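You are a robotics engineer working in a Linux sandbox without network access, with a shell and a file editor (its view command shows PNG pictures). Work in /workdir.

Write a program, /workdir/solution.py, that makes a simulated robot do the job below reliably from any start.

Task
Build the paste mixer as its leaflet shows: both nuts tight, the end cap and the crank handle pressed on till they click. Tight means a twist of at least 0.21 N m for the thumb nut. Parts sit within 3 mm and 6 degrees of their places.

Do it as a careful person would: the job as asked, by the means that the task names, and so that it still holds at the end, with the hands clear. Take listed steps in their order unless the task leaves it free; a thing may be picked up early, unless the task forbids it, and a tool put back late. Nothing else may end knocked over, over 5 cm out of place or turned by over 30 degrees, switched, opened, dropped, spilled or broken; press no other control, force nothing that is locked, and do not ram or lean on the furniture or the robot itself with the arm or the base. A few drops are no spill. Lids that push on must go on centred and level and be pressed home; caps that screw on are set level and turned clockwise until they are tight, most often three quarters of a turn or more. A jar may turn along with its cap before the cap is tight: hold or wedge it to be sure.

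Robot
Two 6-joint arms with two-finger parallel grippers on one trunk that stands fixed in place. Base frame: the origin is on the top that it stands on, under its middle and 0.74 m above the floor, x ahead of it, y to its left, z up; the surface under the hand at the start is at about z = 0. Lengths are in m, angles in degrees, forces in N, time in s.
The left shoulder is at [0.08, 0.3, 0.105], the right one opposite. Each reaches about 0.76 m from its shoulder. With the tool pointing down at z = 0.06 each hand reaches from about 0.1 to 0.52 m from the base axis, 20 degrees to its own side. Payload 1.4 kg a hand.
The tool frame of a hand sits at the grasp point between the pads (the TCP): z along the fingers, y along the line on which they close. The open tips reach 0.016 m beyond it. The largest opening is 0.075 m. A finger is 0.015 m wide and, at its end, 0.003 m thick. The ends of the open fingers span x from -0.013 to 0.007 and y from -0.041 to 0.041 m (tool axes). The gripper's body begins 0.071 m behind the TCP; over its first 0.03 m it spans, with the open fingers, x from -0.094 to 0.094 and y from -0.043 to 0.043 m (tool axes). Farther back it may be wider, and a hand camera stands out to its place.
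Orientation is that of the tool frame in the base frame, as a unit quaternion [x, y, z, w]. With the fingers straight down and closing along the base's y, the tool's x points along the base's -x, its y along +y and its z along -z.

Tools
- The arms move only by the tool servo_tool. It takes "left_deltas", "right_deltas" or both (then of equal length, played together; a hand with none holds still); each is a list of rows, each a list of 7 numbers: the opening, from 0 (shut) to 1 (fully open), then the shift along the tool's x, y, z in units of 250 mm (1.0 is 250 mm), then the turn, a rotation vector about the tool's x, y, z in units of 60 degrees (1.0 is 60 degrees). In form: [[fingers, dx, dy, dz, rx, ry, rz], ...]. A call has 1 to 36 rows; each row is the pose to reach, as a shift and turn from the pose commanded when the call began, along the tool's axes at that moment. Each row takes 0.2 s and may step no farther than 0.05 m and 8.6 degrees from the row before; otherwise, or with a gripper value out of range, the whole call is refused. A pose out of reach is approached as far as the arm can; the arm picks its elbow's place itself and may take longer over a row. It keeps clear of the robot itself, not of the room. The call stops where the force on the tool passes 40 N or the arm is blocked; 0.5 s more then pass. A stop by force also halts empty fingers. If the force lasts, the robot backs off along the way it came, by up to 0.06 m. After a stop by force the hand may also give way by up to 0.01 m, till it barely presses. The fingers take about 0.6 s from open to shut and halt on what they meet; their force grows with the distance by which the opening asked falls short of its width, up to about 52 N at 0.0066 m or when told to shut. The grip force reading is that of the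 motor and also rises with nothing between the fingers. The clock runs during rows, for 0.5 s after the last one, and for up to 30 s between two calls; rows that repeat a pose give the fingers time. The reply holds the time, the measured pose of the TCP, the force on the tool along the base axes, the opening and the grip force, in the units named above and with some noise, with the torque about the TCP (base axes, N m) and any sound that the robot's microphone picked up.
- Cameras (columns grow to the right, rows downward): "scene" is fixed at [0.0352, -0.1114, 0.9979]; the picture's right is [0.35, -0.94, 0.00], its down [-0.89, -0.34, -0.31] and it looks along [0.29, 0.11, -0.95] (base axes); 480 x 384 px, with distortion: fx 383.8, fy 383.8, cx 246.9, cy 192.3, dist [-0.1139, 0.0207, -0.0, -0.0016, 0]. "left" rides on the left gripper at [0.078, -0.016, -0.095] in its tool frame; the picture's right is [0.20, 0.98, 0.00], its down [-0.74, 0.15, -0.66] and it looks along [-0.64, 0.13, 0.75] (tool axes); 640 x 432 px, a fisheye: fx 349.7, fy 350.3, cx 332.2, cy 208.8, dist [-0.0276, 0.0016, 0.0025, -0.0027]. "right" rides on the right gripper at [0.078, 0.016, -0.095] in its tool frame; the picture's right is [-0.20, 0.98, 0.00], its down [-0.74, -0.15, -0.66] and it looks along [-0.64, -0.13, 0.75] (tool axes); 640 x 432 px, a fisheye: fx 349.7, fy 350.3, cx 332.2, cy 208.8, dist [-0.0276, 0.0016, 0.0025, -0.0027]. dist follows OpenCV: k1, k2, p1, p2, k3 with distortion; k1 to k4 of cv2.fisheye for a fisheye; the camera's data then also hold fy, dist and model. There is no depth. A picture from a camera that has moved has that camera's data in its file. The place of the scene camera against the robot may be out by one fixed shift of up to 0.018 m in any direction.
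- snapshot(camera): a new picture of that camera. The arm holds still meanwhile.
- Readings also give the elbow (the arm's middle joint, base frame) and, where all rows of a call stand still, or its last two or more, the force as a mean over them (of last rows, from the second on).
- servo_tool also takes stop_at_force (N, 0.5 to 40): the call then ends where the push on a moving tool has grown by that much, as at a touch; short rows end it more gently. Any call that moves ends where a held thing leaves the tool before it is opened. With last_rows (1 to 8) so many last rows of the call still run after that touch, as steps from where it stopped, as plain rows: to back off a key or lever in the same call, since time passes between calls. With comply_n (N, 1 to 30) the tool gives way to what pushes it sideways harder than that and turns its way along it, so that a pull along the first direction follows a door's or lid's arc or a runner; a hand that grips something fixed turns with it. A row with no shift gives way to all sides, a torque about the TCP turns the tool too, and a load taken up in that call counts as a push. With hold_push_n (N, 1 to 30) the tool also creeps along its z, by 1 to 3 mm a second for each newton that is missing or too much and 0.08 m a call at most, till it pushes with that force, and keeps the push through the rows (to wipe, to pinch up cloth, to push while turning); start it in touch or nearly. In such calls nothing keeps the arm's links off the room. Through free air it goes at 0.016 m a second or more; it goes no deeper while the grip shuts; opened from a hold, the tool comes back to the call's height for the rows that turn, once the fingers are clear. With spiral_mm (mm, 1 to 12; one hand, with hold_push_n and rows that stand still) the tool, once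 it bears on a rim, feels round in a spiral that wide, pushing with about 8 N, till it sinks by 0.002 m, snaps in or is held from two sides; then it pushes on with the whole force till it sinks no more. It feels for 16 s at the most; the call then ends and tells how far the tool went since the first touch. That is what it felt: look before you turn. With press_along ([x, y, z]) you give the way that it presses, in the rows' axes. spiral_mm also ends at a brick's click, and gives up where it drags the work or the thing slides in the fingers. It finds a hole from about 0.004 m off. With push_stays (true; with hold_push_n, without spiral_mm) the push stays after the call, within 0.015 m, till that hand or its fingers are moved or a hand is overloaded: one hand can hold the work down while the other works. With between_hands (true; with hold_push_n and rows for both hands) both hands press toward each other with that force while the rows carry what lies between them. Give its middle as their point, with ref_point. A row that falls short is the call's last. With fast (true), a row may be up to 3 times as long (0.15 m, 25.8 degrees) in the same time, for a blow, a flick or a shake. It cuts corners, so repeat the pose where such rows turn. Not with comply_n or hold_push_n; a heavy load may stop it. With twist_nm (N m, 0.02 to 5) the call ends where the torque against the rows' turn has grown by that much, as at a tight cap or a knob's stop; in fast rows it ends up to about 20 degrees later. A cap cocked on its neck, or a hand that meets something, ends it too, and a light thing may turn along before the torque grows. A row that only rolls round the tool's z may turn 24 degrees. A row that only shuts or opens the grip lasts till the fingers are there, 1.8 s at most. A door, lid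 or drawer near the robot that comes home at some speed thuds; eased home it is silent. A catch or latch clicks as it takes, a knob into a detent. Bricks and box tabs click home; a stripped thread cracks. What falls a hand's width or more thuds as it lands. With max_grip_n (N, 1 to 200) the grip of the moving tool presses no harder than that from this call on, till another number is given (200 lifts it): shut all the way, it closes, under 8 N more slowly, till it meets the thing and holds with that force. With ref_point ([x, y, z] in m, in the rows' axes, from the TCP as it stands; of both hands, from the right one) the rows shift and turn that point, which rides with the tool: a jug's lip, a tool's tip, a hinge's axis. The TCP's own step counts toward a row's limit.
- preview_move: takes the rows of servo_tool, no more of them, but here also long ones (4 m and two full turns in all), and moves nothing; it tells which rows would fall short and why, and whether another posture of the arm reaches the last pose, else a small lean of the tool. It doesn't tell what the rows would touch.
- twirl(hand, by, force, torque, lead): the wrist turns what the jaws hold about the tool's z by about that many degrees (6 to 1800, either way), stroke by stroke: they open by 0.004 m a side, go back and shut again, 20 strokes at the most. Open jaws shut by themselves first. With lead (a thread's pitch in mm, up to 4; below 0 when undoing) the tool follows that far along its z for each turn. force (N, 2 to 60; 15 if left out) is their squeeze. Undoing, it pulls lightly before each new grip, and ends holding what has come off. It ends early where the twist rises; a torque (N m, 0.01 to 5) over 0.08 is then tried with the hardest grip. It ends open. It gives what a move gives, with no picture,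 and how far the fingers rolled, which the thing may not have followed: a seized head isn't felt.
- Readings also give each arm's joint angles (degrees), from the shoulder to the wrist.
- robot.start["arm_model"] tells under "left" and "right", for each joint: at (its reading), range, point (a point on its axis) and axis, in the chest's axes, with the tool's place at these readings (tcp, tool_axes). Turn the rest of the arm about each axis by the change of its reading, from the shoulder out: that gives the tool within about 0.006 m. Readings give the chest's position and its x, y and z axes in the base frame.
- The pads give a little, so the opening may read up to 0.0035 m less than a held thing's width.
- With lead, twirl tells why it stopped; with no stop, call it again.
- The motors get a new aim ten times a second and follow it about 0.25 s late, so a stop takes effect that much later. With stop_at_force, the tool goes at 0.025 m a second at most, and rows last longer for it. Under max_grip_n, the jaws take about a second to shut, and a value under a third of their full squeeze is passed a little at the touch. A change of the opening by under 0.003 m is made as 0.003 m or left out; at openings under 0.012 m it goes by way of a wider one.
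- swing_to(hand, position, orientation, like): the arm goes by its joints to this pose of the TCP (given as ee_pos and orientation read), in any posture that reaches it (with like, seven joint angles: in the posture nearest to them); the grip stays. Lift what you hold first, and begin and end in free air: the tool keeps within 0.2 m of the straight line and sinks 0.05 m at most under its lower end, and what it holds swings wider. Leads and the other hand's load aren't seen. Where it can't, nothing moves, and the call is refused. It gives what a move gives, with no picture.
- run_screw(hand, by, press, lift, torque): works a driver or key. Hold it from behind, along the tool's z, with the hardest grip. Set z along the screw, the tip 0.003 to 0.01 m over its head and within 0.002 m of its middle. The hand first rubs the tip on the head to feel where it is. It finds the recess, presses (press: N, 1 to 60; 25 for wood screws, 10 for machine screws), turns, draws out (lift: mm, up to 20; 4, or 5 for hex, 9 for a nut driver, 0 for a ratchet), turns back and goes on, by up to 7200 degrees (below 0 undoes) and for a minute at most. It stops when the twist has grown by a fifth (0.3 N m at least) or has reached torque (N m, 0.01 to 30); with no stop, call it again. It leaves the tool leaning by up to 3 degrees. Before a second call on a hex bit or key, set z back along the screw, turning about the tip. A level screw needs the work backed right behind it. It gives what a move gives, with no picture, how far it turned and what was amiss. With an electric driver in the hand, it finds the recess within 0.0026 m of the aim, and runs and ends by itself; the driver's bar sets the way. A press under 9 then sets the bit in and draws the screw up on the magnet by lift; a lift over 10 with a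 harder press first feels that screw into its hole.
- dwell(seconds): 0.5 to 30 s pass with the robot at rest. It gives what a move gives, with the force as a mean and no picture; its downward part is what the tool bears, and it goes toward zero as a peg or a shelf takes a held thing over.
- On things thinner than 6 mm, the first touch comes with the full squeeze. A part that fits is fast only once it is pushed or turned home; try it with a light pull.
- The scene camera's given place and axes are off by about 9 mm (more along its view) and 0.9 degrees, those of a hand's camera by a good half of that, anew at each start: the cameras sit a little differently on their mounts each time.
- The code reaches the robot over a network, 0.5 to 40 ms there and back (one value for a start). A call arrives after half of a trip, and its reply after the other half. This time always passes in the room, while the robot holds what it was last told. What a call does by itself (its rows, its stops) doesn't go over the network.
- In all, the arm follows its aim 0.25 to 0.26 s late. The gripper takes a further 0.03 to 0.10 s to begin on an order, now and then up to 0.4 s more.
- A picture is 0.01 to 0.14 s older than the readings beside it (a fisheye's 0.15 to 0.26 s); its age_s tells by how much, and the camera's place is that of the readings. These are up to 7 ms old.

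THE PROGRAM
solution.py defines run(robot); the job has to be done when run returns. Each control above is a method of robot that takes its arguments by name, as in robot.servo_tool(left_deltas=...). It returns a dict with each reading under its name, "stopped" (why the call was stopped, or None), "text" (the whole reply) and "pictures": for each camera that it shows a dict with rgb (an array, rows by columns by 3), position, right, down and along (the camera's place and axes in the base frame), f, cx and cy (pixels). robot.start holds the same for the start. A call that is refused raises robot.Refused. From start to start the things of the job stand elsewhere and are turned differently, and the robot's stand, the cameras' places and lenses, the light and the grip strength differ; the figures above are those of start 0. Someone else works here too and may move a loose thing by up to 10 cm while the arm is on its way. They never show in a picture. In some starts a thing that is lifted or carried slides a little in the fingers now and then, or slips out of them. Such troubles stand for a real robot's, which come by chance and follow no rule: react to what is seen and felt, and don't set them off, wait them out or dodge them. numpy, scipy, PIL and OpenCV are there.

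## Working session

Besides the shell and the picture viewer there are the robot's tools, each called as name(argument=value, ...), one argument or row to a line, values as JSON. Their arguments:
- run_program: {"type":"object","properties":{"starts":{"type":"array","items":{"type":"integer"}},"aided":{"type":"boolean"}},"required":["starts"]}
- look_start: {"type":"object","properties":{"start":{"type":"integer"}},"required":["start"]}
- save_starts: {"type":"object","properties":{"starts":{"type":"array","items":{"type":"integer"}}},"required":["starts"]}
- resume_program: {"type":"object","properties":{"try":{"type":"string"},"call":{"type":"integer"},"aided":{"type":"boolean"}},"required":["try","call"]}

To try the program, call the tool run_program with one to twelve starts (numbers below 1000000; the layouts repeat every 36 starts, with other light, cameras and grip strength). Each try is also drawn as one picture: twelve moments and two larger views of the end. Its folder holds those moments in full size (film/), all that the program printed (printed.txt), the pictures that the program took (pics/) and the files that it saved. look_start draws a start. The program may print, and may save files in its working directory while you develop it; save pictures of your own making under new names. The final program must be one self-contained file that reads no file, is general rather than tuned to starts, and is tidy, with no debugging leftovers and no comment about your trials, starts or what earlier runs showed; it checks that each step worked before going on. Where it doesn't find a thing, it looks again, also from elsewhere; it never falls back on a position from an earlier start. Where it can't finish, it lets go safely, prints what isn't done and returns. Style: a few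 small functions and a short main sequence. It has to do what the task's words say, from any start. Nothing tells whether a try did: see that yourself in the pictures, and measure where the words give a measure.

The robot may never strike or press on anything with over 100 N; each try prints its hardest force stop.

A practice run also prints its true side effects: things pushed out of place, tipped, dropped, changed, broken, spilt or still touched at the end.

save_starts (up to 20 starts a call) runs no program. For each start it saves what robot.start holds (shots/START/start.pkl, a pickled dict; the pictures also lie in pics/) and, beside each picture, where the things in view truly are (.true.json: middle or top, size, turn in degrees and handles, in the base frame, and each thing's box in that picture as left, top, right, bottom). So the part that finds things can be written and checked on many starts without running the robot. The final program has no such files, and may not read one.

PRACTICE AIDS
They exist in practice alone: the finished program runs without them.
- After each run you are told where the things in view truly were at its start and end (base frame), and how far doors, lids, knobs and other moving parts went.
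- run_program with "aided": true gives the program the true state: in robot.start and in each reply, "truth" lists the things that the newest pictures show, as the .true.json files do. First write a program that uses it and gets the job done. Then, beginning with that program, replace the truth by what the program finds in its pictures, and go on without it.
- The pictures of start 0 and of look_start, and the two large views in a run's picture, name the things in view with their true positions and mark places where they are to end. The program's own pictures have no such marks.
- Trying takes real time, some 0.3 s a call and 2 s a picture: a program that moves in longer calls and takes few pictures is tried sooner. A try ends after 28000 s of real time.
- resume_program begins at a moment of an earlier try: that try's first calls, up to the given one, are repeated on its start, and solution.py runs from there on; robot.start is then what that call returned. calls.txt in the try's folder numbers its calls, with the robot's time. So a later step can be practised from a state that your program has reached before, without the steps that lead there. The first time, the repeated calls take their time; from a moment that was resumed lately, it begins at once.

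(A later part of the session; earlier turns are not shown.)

run_program(
  starts=[357,359,160,361,364,366,369,373,377,380,382,394],
  aided=true,
)

```text
start 357: the program ran to its end; ended at 1332 s after 1153 calls; force stops 0; side effects: none; picture: runs/051_start357/film.png
truly, at the start (base frame, m): mixer base middle [0.41, 0.132, 0.066], turned 89.0 degrees; mixer bowl middle [0.202, 0.34, 0.024], turned -128.0 degrees; gear deck middle [0.382, 0.426, 0.025], turned -76.0 degrees; gear cover middle [0.462, 0.447, 0.015], turned -76.0 degrees; long sleeve middle [0.275, 0.085, 0.028], turned -44.0 degrees; beater middle [0.373, -0.28, 0.013], turned 95.0 degrees; small gear middle [0.039, -0.117, 0.01], turned 47.0 degrees; short sleeve middle [0.248, 0.19, 0.015], turned 137.0 degrees; beater middle [0.353, -0.027, 0.013], turned 44.0 degrees; small gear middle [0.284, 0.025, 0.01], turned 99.0 degrees; bush middle [0.393, -0.211, 0.004], turned -32.0 degrees; drive gear middle [0.29, -0.171, 0.035], turned 25.0 degrees; crank arm middle [0.231, 0.023, 0.015], turned 84.0 degrees; thumb nut middle [0.38, -0.1, 0.007], turned 4.0 degrees; thumb nut middle [0.206, -0.125, 0.007], turned 170.0 degrees; end cap middle [0.295, -0.071, 0.007], turned 176.0 degrees
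truly, at the end (base frame, m): mixer base middle [0.41, 0.132, 0.066], turned 89.0 degrees; mixer bowl middle [0.41, 0.131, 0.04], turned 94.0 degrees; gear deck middle [0.41, 0.132, 0.085], turned -91.0 degrees; gear cover middle [0.41, 0.131, 0.11], turned -91.0 degrees; short sleeve middle [0.407, 0.028, 0.093], turned 55.0 degrees; small gear middle [0.411, 0.151, 0.095], turned 119.0 degrees; long sleeve middle [0.407, 0.028, 0.044], turned 142.0 degrees; small gear middle [0.41, 0.114, 0.095], turned 133.0 degrees; drive gear middle [0.408, 0.069, 0.121], turned 2.0 degrees; crank arm middle [0.41, 0.047, 0.148], turned -88.0 degrees; thumb nut middle [0.412, 0.236, 0.12], turned 27.0 degrees; thumb nut middle [0.407, 0.028, 0.12], turned 149.0 degrees; crank handle middle [0.41, 0.023, 0.156], turned 166.0 degrees; end cap middle [0.409, 0.068, 0.153], turned -151.0 degrees; column middle [0.265, -0.435, 0.024], turned -90.0 degrees; boiler middle [0.27, -0.54, 0.033], turned -90.0 degrees
The paste mixer is built.

start 359: the program ran to its end; ended at 1291 s after 1129 calls; force stops 0; side effects: none; picture: runs/051_start359/film.png
truly, at the start (base frame, m): mixer base middle [0.365, -0.166, 0.066], turned -91.0 degrees; mixer bowl middle [0.283, 0.057, 0.024], turned -87.0 degrees; gear deck middle [0.392, 0.093, 0.025], turned -88.0 degrees; gear cover middle [0.474, 0.095, 0.015], turned -88.0 degrees; long sleeve middle [0.177, -0.094, 0.028], turned 99.0 degrees; short sleeve middle [0.107, -0.063, 0.015], turned -142.0 degrees; beater middle [0.36, -0.353, 0.013], turned 51.0 degrees; small gear middle [0.274, -0.613, 0.01], turned 14.0 degrees; long sleeve middle [0.229, 0.168, 0.028], turned -147.0 degrees; beater middle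 [0.522, -0.543, 0.013], turned 19.0 degrees; small gear middle [0.251, -0.395, 0.01], turned 95.0 degrees; bush middle [0.516, -0.292, 0.004], turned -46.0 degrees; drive gear middle [0.371, -0.459, 0.035], turned -43.0 degrees; crank arm middle [0.513, -0.117, 0.015], turned -150.0 degrees; thumb nut middle [0.245, -0.28, 0.007], turned -19.0 degrees; thumb nut middle [0.13, -0.468, 0.007], turned 159.0 degrees
truly, at the end (base frame, m): mixer base middle [0.365, -0.166, 0.066], turned -91.0 degrees; mixer bowl middle [0.364, -0.165, 0.04], turned -86.0 degrees; gear deck middle [0.365, -0.166, 0.085], turned -91.0 degrees; gear cover middle [0.364, -0.165, 0.11], turned -91.0 degrees; long sleeve middle [0.367, -0.062, 0.044], turned 113.0 degrees; short sleeve middle [0.363, -0.27, 0.093], turned 112.0 degrees; beater middle [0.365, -0.148, 0.064], turned 29.0 degrees; small gear middle [0.365, -0.148, 0.095], turned 118.0 degrees; long sleeve middle [0.363, -0.27, 0.044], turned 152.0 degrees; short sleeve middle [0.367, -0.062, 0.093], turned 136.0 degrees; beater middle [0.365, -0.184, 0.064], turned 73.0 degrees; small gear middle [0.364, -0.184, 0.095], turned -110.0 degrees; bush middle [0.364, -0.227, 0.082], turned -41.0 degrees; drive gear middle [0.363, -0.227, 0.12], turned 5.0 degrees; crank arm middle [0.365, -0.249, 0.148], turned -85.0 degrees; thumb nut middle [0.367, -0.062, 0.12], turned -72.0 degrees
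The paste mixer is built.

start 160: the program ran to its end; ended at 1214 s after 1089 calls; force stops 0; side effects: none; picture: runs/051_start160/film.png
truly, at the start (base frame, m): mixer base middle [0.355, 0.03, 0.066], turned -90.0 degrees; mixer bowl middle [0.285, 0.323, 0.024], turned -90.0 degrees; gear deck middle [0.414, 0.329, 0.025], turned -93.0 degrees; gear cover middle [0.495, 0.324, 0.015], turned -93.0 degrees; long sleeve middle [0.247, -0.116, 0.028], turned -106.0 degrees; short sleeve middle [0.102, -0.13, 0.015], turned -139.0 degrees; beater middle [0.478, -0.007, 0.013], turned 35.0 degrees; small gear middle [0.314, -0.208, 0.01], turned 20.0 degrees; long sleeve middle [0.255, -0.044, 0.028], turned 47.0 degrees; short sleeve middle [0.223, 0.152, 0.015], turned -127.0 degrees; beater middle [0.425, -0.314, 0.013], turned 107.0 degrees; small gear middle [0.319, -0.304, 0.01], turned 26.0 degrees; bush middle [0.379, -0.214, 0.004], turned -141.0 degrees; drive gear middle [0.409, -0.391, 0.035], turned 56.0 degrees; crank arm middle [0.201, -0.276, 0.015], turned 175.0 degrees; thumb nut middle [0.484, 0.125, 0.007], turned -15.0 degrees
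truly, at the end (base frame, m): mixer base middle [0.355, 0.03, 0.066], turned -90.0 degrees; mixer bowl middle [0.355, 0.03, 0.04], turned 165.0 degrees; gear deck middle [0.355, 0.031, 0.085], turned -90.0 degrees; gear cover middle [0.355, 0.031, 0.11], turned -90.0 degrees; long sleeve middle [0.355, -0.074, 0.044], turned -122.0 degrees; short sleeve middle [0.355, -0.074, 0.093], turned -124.0 degrees; bush middle [0.355, -0.03, 0.082], turned -124.0 degrees; drive gear middle [0.355, -0.031, 0.121], turned 93.0 degrees; crank arm middle [0.356, -0.054, 0.148], turned -87.0 degrees; thumb nut middle [0.355, 0.134, 0.12], turned -25.0 degrees; thumb nut middle [0.355, -0.074, 0.12], turned 117.0 degrees; crank handle middle [0.358, -0.078, 0.156], turned -170.0 degrees; end cap middle [0.356, -0.033, 0.153], turned 37.0 degrees; column middle [0.265, -0.535, 0.024], turned -90.0 degrees; dome middle [0.365, -0.555, 0.029], turned -90.0 degrees; plate rest middle [0.453, 0.327, 0.006], turned -93.0 degrees
The paste mixer is built.

start 361: the program ran to its end; ended at 3195 s after 2427 calls; force stops 0; side effects: none; picture: runs/051_start361/film.png
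truly, at the start (base frame, m): mixer base middle [0.408, -0.035, 0.066], turned -94.0 degrees; mixer bowl middle [0.15, 0.13, 0.024], turned 169.0 degrees; gear deck middle [0.349, 0.304, 0.013], turned 92.0 degrees; gear cover middle [0.49, 0.273, 0.015], turned -87.0 degrees; long sleeve middle [0.33, 0.16, 0.028], turned -4.0 degrees; short sleeve middle [0.35, -0.227, 0.015], turned -129.0 degrees; beater middle [0.344, -0.362, 0.013], turned -13.0 degrees; small gear middle [0.114, -0.105, 0.01], turned -144.0 degrees; long sleeve middle [0.146, -0.018, 0.028], turned 58.0 degrees; short sleeve middle [0.132, 0.031, 0.015], turned 174.0 degrees; beater middle [0.233, -0.097, 0.013], turned 53.0 degrees; small gear middle [0.195, -0.335, 0.01], turned -32.0 degrees; bush middle [0.238, -0.135, 0.004], turned -49.0 degrees; drive gear middle [0.609, -0.253, 0.035], turned -23.0 degrees; crank arm middle [0.29, -0.492, 0.015], turned 36.0 degrees; thumb nut middle [0.239, -0.234, 0.007], turned 72.0 degrees
truly, at the end (base frame, m): mixer base middle [0.408, -0.035, 0.066], turned -94.0 degrees; mixer bowl middle [0.409, -0.035, 0.04], turned 133.0 degrees; gear deck middle [0.408, -0.034, 0.085], turned -94.0 degrees; gear cover middle [0.408, -0.034, 0.11], turned -94.0 degrees; long sleeve middle [0.416, 0.069, 0.044], turned -8.0 degrees; short sleeve middle [0.4, -0.139, 0.093], turned -59.0 degrees; beater middle [0.407, -0.053, 0.064], turned 84.0 degrees; small gear middle [0.407, -0.052, 0.095], turned -91.0 degrees; long sleeve middle [0.4, -0.138, 0.044], turned 8.0 degrees; short sleeve middle [0.416, 0.069, 0.093], turned -131.0 degrees; beater middle [0.409, -0.016, 0.064], turned 51.0 degrees; small gear middle [0.409, -0.016, 0.095], turned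 -137.0 degrees; drive gear middle [0.403, -0.096, 0.121], turned -15.0 degrees; crank arm middle [0.397, -0.119, 0.148], turned -105.0 degrees; thumb nut middle [0.4, -0.138, 0.12], turned 108.0 degrees; thumb nut middle [0.416, 0.069, 0.12], turned -92.0 degrees
Setback: the small gear cannot reach its place in this grip
Setback: the small gear cannot reach its place in this grip
Setback: the handle is nowhere to be seen
Setback: the handle is nowhere to be seen
Setback: the handle is nowhere to be seen
Setback: the handle is nowhere to be seen
Setback: the handle is nowhere to be seen
Setback: the handle is nowhere to be seen
Setback: the handle is nowhere to be seen
Setback: the handle is nowhere to be seen
Setback: the handle is nowhere to be seen
Setback: the handle is nowhere to be seen
Not done: the handle and all that follows it.

start 364: the program ran to its end; ended at 1292 s after 1151 calls; force stops 0; side effects: none; picture: runs/051_start364/film.png
truly, at the start (base frame, m): mixer base middle [0.341, -0.104, 0.066], turned -81.0 degrees; mixer bowl middle [0.158, 0.164, 0.024], turned -122.0 degrees; gear deck middle [0.383, 0.21, 0.025], turned -78.0 degrees; gear cover middle [0.463, 0.227, 0.015], turned -78.0 degrees; long sleeve middle [0.096, -0.047, 0.028], turned 106.0 degrees; beater middle [0.472, 0.019, 0.013], turned 32.0 degrees; small gear middle [0.255, -0.418, 0.01], turned 133.0 degrees; long sleeve middle [0.164, 0.036, 0.028], turned 55.0 degrees; short sleeve middle [0.38, -0.332, 0.015], turned 103.0 degrees; beater middle [0.493, -0.453, 0.013], turned -144.0 degrees; bush middle [0.503, -0.14, 0.004], turned -8.0 degrees; drive gear middle [0.293, -0.321, 0.035], turned 10.0 degrees; crank arm middle [0.215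, -0.176, 0.015], turned 114.0 degrees; thumb nut middle [0.214, -0.333, 0.007], turned -33.0 degrees; thumb nut middle [0.476, -0.192, 0.007], turned 107.0 degrees; crank handle middle [0.5, -0.066, 0.011], turned -150.0 degrees
truly, at the end (base frame, m): mixer base middle [0.341, -0.104, 0.066], turned -81.0 degrees; mixer bowl middle [0.34, -0.104, 0.04], turned -158.0 degrees; gear deck middle [0.341, -0.104, 0.085], turned -81.0 degrees; gear cover middle [0.341, -0.104, 0.11], turned -81.0 degrees; long sleeve middle [0.357, -0.206, 0.044], turned -35.0 degrees; short sleeve middle [0.324, -0.001, 0.093], turned -98.0 degrees; beater middle [0.338, -0.086, 0.064], turned 159.0 degrees; small gear middle [0.338, -0.087, 0.095], turned 159.0 degrees; long sleeve middle [0.324, -0.001, 0.044], turned 18.0 degrees; short sleeve middle [0.357, -0.207, 0.093], turned 53.0 degrees; beater middle [0.344, -0.122, 0.064], turned 54.0 degrees; small gear middle [0.344, -0.123, 0.095], turned -127.0 degrees; drive gear middle [0.351, -0.165, 0.121], turned 9.0 degrees; crank arm middle [0.354, -0.187, 0.148], turned -81.0 degrees; thumb nut middle [0.357, -0.207, 0.12], turned -179.0 degrees; thumb nut middle [0.324, -0.001, 0.12], turned 78.0 degrees
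The paste mixer is built.

start 366: the program ran to its end; ended at 1246 s after 1114 calls; force stops 0; side effects: none; picture: runs/051_start366/film.png
truly, at the start (base frame, m): mixer base middle [0.355, 0.13, 0.066], turned -90.0 degrees; mixer bowl middle [0.276, 0.35, 0.024], turned -89.0 degrees; gear deck middle [0.395, 0.398, 0.025], turned -98.0 degrees; gear cover middle [0.476, 0.386, 0.015], turned -98.0 degrees; long sleeve middle [0.461, 0.114, 0.028], turned 16.0 degrees; short sleeve middle [0.194, 0.049, 0.015], turned -13.0 degrees; beater middle [0.473, -0.256, 0.013], turned 156.0 degrees; small gear middle [0.189, -0.179, 0.01], turned 163.0 degrees; long sleeve middle [0.515, 0.176, 0.028], turned -55.0 degrees; short sleeve middle [0.223, 0.115, 0.015], turned -122.0 degrees; beater middle [0.433, -0.036, 0.013], turned -38.0 degrees; small gear middle [0.261, -0.039, 0.01], turned 42.0 degrees; drive gear middle [0.469, 0.057, 0.035], turned 174.0 degrees; crank arm middle [0.366, -0.058, 0.015], turned -71.0 degrees; thumb nut middle [0.316, -0.13, 0.007], turned -89.0 degrees; end cap middle [0.196, -0.267, 0.007], turned 179.0 degrees
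truly, at the end (base frame, m): mixer base middle [0.355, 0.13, 0.066], turned -90.0 degrees; mixer bowl middle [0.355, 0.13, 0.04], turned -118.0 degrees; gear deck middle [0.355, 0.131, 0.085], turned -90.0 degrees; gear cover middle [0.355, 0.131, 0.11], turned -90.0 degrees; short sleeve middle [0.355, 0.027, 0.093], turned -10.0 degrees; long sleeve middle [0.355, 0.026, 0.044], turned -115.0 degrees; short sleeve middle [0.355, 0.234, 0.093], turned -70.0 degrees; drive gear middle [0.355, 0.069, 0.121], turned -179.0 degrees; crank arm middle [0.356, 0.046, 0.148], turned -89.0 degrees; thumb nut middle [0.355, 0.234, 0.12], turned 103.0 degrees; thumb nut middle [0.355, 0.026, 0.12], turned -98.0 degrees; crank handle middle [0.356, 0.023, 0.157], turned 149.0 degrees; end cap middle [0.355, 0.068, 0.153], turned -150.0 degrees; column middle [0.265, -0.435, 0.024], turned -90.0 degrees; boiler middle [0.27, -0.54, 0.033], turned -90.0 degrees; dome middle [0.365, -0.455, 0.029], turned -90.0 degrees
The paste mixer is built.

start 369: the program ran to its end; ended at 1218 s after 1064 calls; force stops 0; side effects: none; picture: runs/051_start369/film.png
truly, at the start (base frame, m): mixer base middle [0.353, 0.135, 0.066], turned -89.0 degrees; mixer bowl middle [0.246, 0.358, 0.024], turned 14.0 degrees; gear deck middle [0.395, 0.437, 0.025], turned -85.0 degrees; gear cover middle [0.477, 0.444, 0.015], turned -85.0 degrees; long sleeve middle [0.162, 0.05, 0.028], turned 100.0 degrees; short sleeve middle [0.507, 0.029, 0.015], turned 170.0 degrees; beater middle [0.227, 0.107, 0.013], turned -4.0 degrees; small gear middle [0.198, -0.045, 0.01], turned 69.0 degrees; long sleeve middle [0.101, 0.073, 0.028], turned -173.0 degrees; short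 sleeve middle [0.49, 0.217, 0.015], turned -72.0 degrees; beater middle [0.492, -0.255, 0.013], turned 117.0 degrees; small gear middle [0.229, 0.234, 0.01], turned -179.0 degrees; bush middle [0.324, -0.164, 0.004], turned -96.0 degrees; drive gear middle [0.336, -0.078, 0.035], turned 47.0 degrees; crank arm middle [0.26, -0.133, 0.015], turned -74.0 degrees; thumb nut middle [0.119, 0.177, 0.007], turned -101.0 degrees
truly, at the end (base frame, m): mixer base middle [0.353, 0.135, 0.066], turned -89.0 degrees; mixer bowl middle [0.353, 0.135, 0.04], turned -121.0 degrees; gear deck middle [0.354, 0.135, 0.085], turned -89.0 degrees; gear cover middle [0.353, 0.136, 0.11], turned -89.0 degrees; short sleeve middle [0.355, 0.031, 0.093], turned 142.0 degrees; beater middle [0.354, 0.154, 0.064], turned 91.0 degrees; long sleeve middle [0.356, 0.031, 0.044], turned 97.0 degrees; beater middle [0.354, 0.117, 0.064], turned 79.0 degrees; small gear middle [0.354, 0.117, 0.095], turned 165.0 degrees; drive gear middle [0.355, 0.074, 0.121], turned 93.0 degrees; crank arm middle [0.356, 0.051, 0.148], turned -87.0 degrees; thumb nut middle [0.352, 0.239, 0.12], turned 165.0 degrees; thumb nut middle [0.355, 0.031, 0.12], turned 139.0 degrees; crank handle middle [0.357, 0.028, 0.157], turned 167.0 degrees; end cap middle [0.355, 0.073, 0.153], turned 92.0 degrees; column middle [0.265, -0.435, 0.024], turned -90.0 degrees
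The paste mixer is built.

start 373: the program ran to its end; ended at 1349 s after 1206 calls; force stops 0; side effects: none; picture: runs/051_start373/film.png
truly, at the start (base frame, m): mixer base middle [0.355, 0.23, 0.066], turned -90.0 degrees; mixer bowl middle [0.164, 0.482, 0.024], turned -29.0 degrees; gear deck middle [0.394, 0.606, 0.025], turned -110.0 degrees; gear cover middle [0.464, 0.505, 0.015], turned -103.0 degrees; short sleeve middle [0.247, 0.262, 0.015], turned 29.0 degrees; beater middle [0.148, 0.004, 0.013], turned -145.0 degrees; small gear middle [0.33, -0.165, 0.01], turned -152.0 degrees; long sleeve middle [0.233, 0.337, 0.028], turned -61.0 degrees; short sleeve middle [0.134, -0.096, 0.015], turned 175.0 degrees; beater middle [0.247, 0.124, 0.013], turned -144.0 degrees; small gear middle [0.49, 0.171, 0.01], turned -43.0 degrees; crank arm middle [0.475, 0.275, 0.015], turned 113.0 degrees; thumb nut middle [0.382, 0.026, 0.007], turned -126.0 degrees; thumb nut middle [0.258, -0.211, 0.007], turned 118.0 degrees; crank handle middle [0.17, 0.193, 0.011], turned 30.0 degrees; end cap middle [0.147, 0.298, 0.007], turned 5.0 degrees
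truly, at the end (base frame, m): mixer base middle [0.355, 0.23, 0.066], turned -90.0 degrees; mixer bowl middle [0.355, 0.23, 0.04], turned 164.0 degrees; gear deck middle [0.355, 0.23, 0.085], turned -90.0 degrees; gear cover middle [0.355, 0.231, 0.11], turned -90.0 degrees; short sleeve middle [0.355, 0.126, 0.093], turned -170.0 degrees; drive gear middle [0.355, 0.169, 0.121], turned 0.0 degrees; crank arm middle [0.355, 0.146, 0.148], turned -90.0 degrees; thumb nut middle [0.355, 0.334, 0.12], turned -104.0 degrees; thumb nut middle [0.355, 0.126, 0.12], turned 157.0 degrees; crank handle middle [0.355, 0.122, 0.156], turned 91.0 degrees; end cap middle [0.355, 0.167, 0.153], turned 28.0 degrees; column middle [0.265, -0.335, 0.024], turned -90.0 degrees; boiler middle [0.27, -0.44, 0.033], turned -90.0 degrees; dome middle [0.365, -0.355, 0.029], turned -90.0 degrees; petal basket middle [0.375, -0.45, 0.025], turned -90.0 degrees; swan neck middle [0.465, -0.38, 0.058], turned -90.0 degrees
The paste mixer is built.

start 377: the program ran to its end; ended at 1329 s after 1155 calls; force stops 0; side effects: none; picture: runs/051_start377/film.png
truly, at the start (base frame, m): mixer base middle [0.355, 0.13, 0.066], turned -90.0 degrees; mixer bowl middle [0.222, 0.466, 0.024], turned 5.0 degrees; gear deck middle [0.409, 0.443, 0.025], turned -94.0 degrees; gear cover middle [0.491, 0.437, 0.015], turned -94.0 degrees; long sleeve middle [0.191, 0.053, 0.028], turned 32.0 degrees; short sleeve middle [0.23, 0.118, 0.015], turned 79.0 degrees; beater middle [0.159, -0.11, 0.013], turned 161.0 degrees; small gear middle [0.485, 0.235, 0.01], turned 110.0 degrees; long sleeve middle [0.513, 0.113, 0.028], turned -111.0 degrees; short sleeve middle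 [0.259, 0.036, 0.015], turned -11.0 degrees; beater middle [0.491, -0.004, 0.013], turned -110.0 degrees; small gear middle [0.283, -0.062, 0.01], turned -119.0 degrees; bush middle [0.186, -0.234, 0.004], turned -103.0 degrees; drive gear middle [0.57, -0.172, 0.035], turned -32.0 degrees; crank arm middle [0.395, -0.167, 0.015], turned -161.0 degrees; thumb nut middle [0.169, 0.193, 0.007], turned 113.0 degrees
truly, at the end (base frame, m): mixer base middle [0.355, 0.13, 0.066], turned -90.0 degrees; mixer bowl middle [0.354, 0.13, 0.04], turned -133.0 degrees; gear deck middle [0.355, 0.131, 0.085], turned -90.0 degrees; gear cover middle [0.355, 0.129, 0.11], turned -90.0 degrees; drive gear middle [0.355, 0.068, 0.121], turned 4.0 degrees; crank arm middle [0.357, 0.045, 0.148], turned -86.0 degrees; thumb nut middle [0.355, 0.026, 0.12], turned 92.0 degrees; thumb nut middle [0.355, 0.234, 0.12], turned -18.0 degrees; crank handle middle [0.359, 0.022, 0.156], turned 167.0 degrees; end cap middle [0.355, 0.066, 0.153], turned 127.0 degrees; column middle [0.265, -0.435, 0.024], turned -90.0 degrees; boiler middle [0.27, -0.54, 0.033], turned -90.0 degrees; dome middle [0.365, -0.455, 0.029], turned -90.0 degrees; petal basket middle [0.375, -0.55, 0.025], turned -90.0 degrees; swan neck middle [0.465, -0.48, 0.058], turned -90.0 degrees; plate rest middle [0.449, 0.44, 0.006], turned -94.0 degrees
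The paste mixer is built.

start 380: the program ran to its end; ended at 1335 s after 1155 calls; force stops 0; side effects: none; picture: runs/051_start380/film.png
truly, at the start (base frame, m): mixer base middle [0.314, 0.124, 0.066], turned -77.0 degrees; mixer bowl middle [0.236, 0.47, 0.024], turned -81.0 degrees; gear deck middle [0.409, 0.398, 0.025], turned -91.0 degrees; gear cover middle [0.491, 0.397, 0.015], turned -91.0 degrees; long sleeve middle [0.34, 0.468, 0.028], turned 150.0 degrees; short sleeve middle [0.453, 0.104, 0.015], turned 32.0 degrees; beater middle [0.202, -0.267, 0.013], turned 18.0 degrees; small gear middle [0.533, -0.172, 0.01], turned -60.0 degrees; long sleeve middle [0.305, -0.061, 0.028], turned 161.0 degrees; short sleeve middle [0.5, 0.069, 0.015], turned 172.0 degrees; beater middle [0.288, -0.145, 0.013], turned -5.0 degrees; small gear middle [0.414, -0.249, 0.01], turned -46.0 degrees; bush middle [0.191, -0.133, 0.004], turned -17.0 degrees; drive gear middle [0.046, -0.109, 0.035], turned 32.0 degrees; crank arm middle [0.482, 0.2, 0.015], turned -117.0 degrees; thumb nut middle [0.152, 0.091, 0.007], turned 176.0 degrees
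truly, at the end (base frame, m): mixer base middle [0.314, 0.124, 0.066], turned -77.0 degrees; mixer bowl middle [0.315, 0.124, 0.04], turned 156.0 degrees; gear deck middle [0.314, 0.124, 0.085], turned -77.0 degrees; gear cover middle [0.314, 0.124, 0.11], turned -77.0 degrees; long sleeve middle [0.291, 0.225, 0.044], turned 148.0 degrees; short sleeve middle [0.29, 0.225, 0.093], turned 24.0 degrees; long sleeve middle [0.338, 0.022, 0.044], turned 159.0 degrees; beater middle [0.31, 0.143, 0.064], turned 162.0 degrees; drive gear middle [0.328, 0.064, 0.121], turned 106.0 degrees; crank arm middle [0.333, 0.042, 0.148], turned -74.0 degrees; thumb nut middle [0.337, 0.022, 0.12], turned 138.0 degrees; thumb nut middle [0.291, 0.225, 0.12], turned -115.0 degrees; crank handle middle [0.34, 0.019, 0.156], turned -166.0 degrees; end cap middle [0.328, 0.063, 0.153], turned -50.0 degrees; column middle [0.265, -0.435, 0.024], turned -90.0 degrees; boiler middle [0.27, -0.54, 0.033], turned -90.0 degrees
Setback: the small gear cannot reach its place in this grip
Setback: the short sleeve was not where it had been seen
The paste mixer is built.

start 382: the program ran to its end; ended at 1318 s after 1114 calls; force stops 0; side effects: none; picture: runs/051_start382/film.png
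truly, at the start (base frame, m): mixer base middle [0.318, -0.073, 0.066], turned -77.0 degrees; mixer bowl middle [0.155, 0.142, 0.024], turned -6.0 degrees; gear deck middle [0.4, 0.211, 0.025], turned -95.0 degrees; gear cover middle [0.482, 0.204, 0.015], turned -95.0 degrees; long sleeve middle [0.507, -0.078, 0.028], turned -7.0 degrees; beater middle [0.504, -0.193, 0.013], turned -179.0 degrees; small gear middle [0.45, 0.032, 0.01], turned 177.0 degrees; long sleeve middle [0.175, 0.016, 0.028], turned -88.0 degrees; short sleeve middle [0.096, -0.149, 0.015], turned -5.0 degrees; beater middle [0.499, -0.411, 0.013], turned 19.0 degrees; small gear middle [0.573, -0.307, 0.01], turned 16.0 degrees; drive gear middle [0.226, -0.332, 0.035], turned -101.0 degrees; crank arm middle [0.384, -0.286, 0.015], turned -22.0 degrees; thumb nut middle [0.311, -0.302, 0.007], turned -2.0 degrees; thumb nut middle [0.315, -0.474, 0.007], turned 39.0 degrees; crank handle middle [0.446, -0.19, 0.011], turned -145.0 degrees
truly, at the end (base frame, m): mixer base middle [0.318, -0.073, 0.066], turned -77.0 degrees; mixer bowl middle [0.318, -0.073, 0.04], turned -20.0 degrees; gear deck middle [0.319, -0.073, 0.085], turned -77.0 degrees; gear cover middle [0.318, -0.073, 0.11], turned -77.0 degrees; long sleeve middle [0.342, -0.174, 0.044], turned 7.0 degrees; short sleeve middle [0.295, 0.029, 0.093], turned -153.0 degrees; beater middle [0.315, -0.055, 0.064], turned 103.0 degrees; small gear middle [0.323, -0.091, 0.095], turned 144.0 degrees; long sleeve middle [0.295, 0.028, 0.044], turned -90.0 degrees; short sleeve middle [0.341, -0.174, 0.093], turned -127.0 degrees; beater middle [0.323, -0.091, 0.064], turned -32.0 degrees; small gear middle [0.315, -0.055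, 0.095], turned 103.0 degrees; drive gear middle [0.332, -0.133, 0.121], turned 18.0 degrees; crank arm middle [0.339, -0.155, 0.148], turned -72.0 degrees; thumb nut middle [0.295, 0.029, 0.12], turned -9.0 degrees; thumb nut middle [0.341, -0.174, 0.12], turned 74.0 degrees
The paste mixer is built.

start 394: the program ran to its end; ended at 1328 s after 1167 calls; force stops 0; side effects: none; picture: runs/051_start394/film.png
truly, at the start (base frame, m): mixer base middle [0.332, -0.068, 0.066], turned -91.0 degrees; mixer bowl middle [0.181, 0.155, 0.024], turned 119.0 degrees; gear deck middle [0.404, 0.218, 0.025], turned -90.0 degrees; gear cover middle [0.486, 0.218, 0.015], turned -90.0 degrees; long sleeve middle [0.293, 0.157, 0.028], turned 147.0 degrees; short sleeve middle [0.411, -0.227, 0.015], turned 40.0 degrees; beater middle [0.366, -0.438, 0.013], turned -21.0 degrees; small gear middle [0.544, -0.23, 0.01], turned -87.0 degrees; long sleeve middle [0.227, -0.169, 0.028], turned 16.0 degrees; short sleeve middle [0.492, 0.013, 0.015], turned -89.0 degrees; beater middle [0.376, -0.296, 0.013], turned 90.0 degrees; small gear middle [0.151, -0.38, 0.01], turned -80.0 degrees; bush middle [0.214, -0.331, 0.004], turned 120.0 degrees; drive gear middle [0.277, -0.282, 0.035], turned -155.0 degrees; crank arm middle [0.46, 0.065, 0.015], turned 8.0 degrees; thumb nut middle [0.168, 0.03, 0.007], turned -77.0 degrees
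truly, at the end (base frame, m): mixer base middle [0.331, -0.068, 0.066], turned -91.0 degrees; mixer bowl middle [0.331, -0.068, 0.04], turned 88.0 degrees; gear deck middle [0.332, -0.068, 0.085], turned -91.0 degrees; gear cover middle [0.331, -0.068, 0.11], turned -91.0 degrees; short sleeve middle [0.329, -0.172, 0.093], turned 10.0 degrees; beater middle [0.332, -0.086, 0.064], turned 74.0 degrees; small gear middle [0.332, -0.086, 0.095], turned -16.0 degrees; long sleeve middle [0.33, -0.172, 0.044], turned 44.0 degrees; short sleeve middle [0.333, 0.036, 0.093], turned -76.0 degrees; beater middle [0.333, -0.05, 0.064], turned 29.0 degrees; small gear middle [0.333, -0.05, 0.095], turned 28.0 degrees; drive gear middle [0.331, -0.13, 0.121], turned -90.0 degrees; crank arm middle [0.331, -0.153, 0.148], turned -90.0 degrees; thumb nut middle [0.333, 0.036, 0.12], turned -69.0 degrees; thumb nut middle [0.33, -0.172, 0.12], turned -155.0 degrees; crank handle middle [0.331, -0.177, 0.156], turned -104.0 degrees
Setback: the short sleeve was not where it had been seen
The paste mixer is built.
```

```bash
cd /workdir && ls runs | tail -15 && cat dev/st.sh && grep -n "handle" runs/051_start361/printed.txt | head -60
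```

```text
050_start356
050_start357
050_start359
051_start160
051_start357
051_start359
051_start361
051_start364
051_start366
051_start369
051_start373
051_start377
051_start380
051_start382
051_start394
#!/bin/bash
# st.sh RUN START STEP
awk "/=== STEP $3 /{f=1} /=== STEP $(($3+1)) /{f=0} f" /workdir/runs/$1_start$2/out.txt | sed -E 's/servo_tool //; s/; the commanded pose is now the measured one//; s/\[ /[/g'
3:Setback: the handle is nowhere to be seen
4:Setback: the handle is nowhere to be seen
5:Setback: the handle is nowhere to be seen
6:Setback: the handle is nowhere to be seen
7:Setback: the handle is nowhere to be seen
8:Setback: the handle is nowhere to be seen
9:Setback: the handle is nowhere to be seen
10:Setback: the handle is nowhere to be seen
11:Setback: the handle is nowhere to be seen
12:Setback: the handle is nowhere to be seen
13:Not done: the handle and all that follows it.
```

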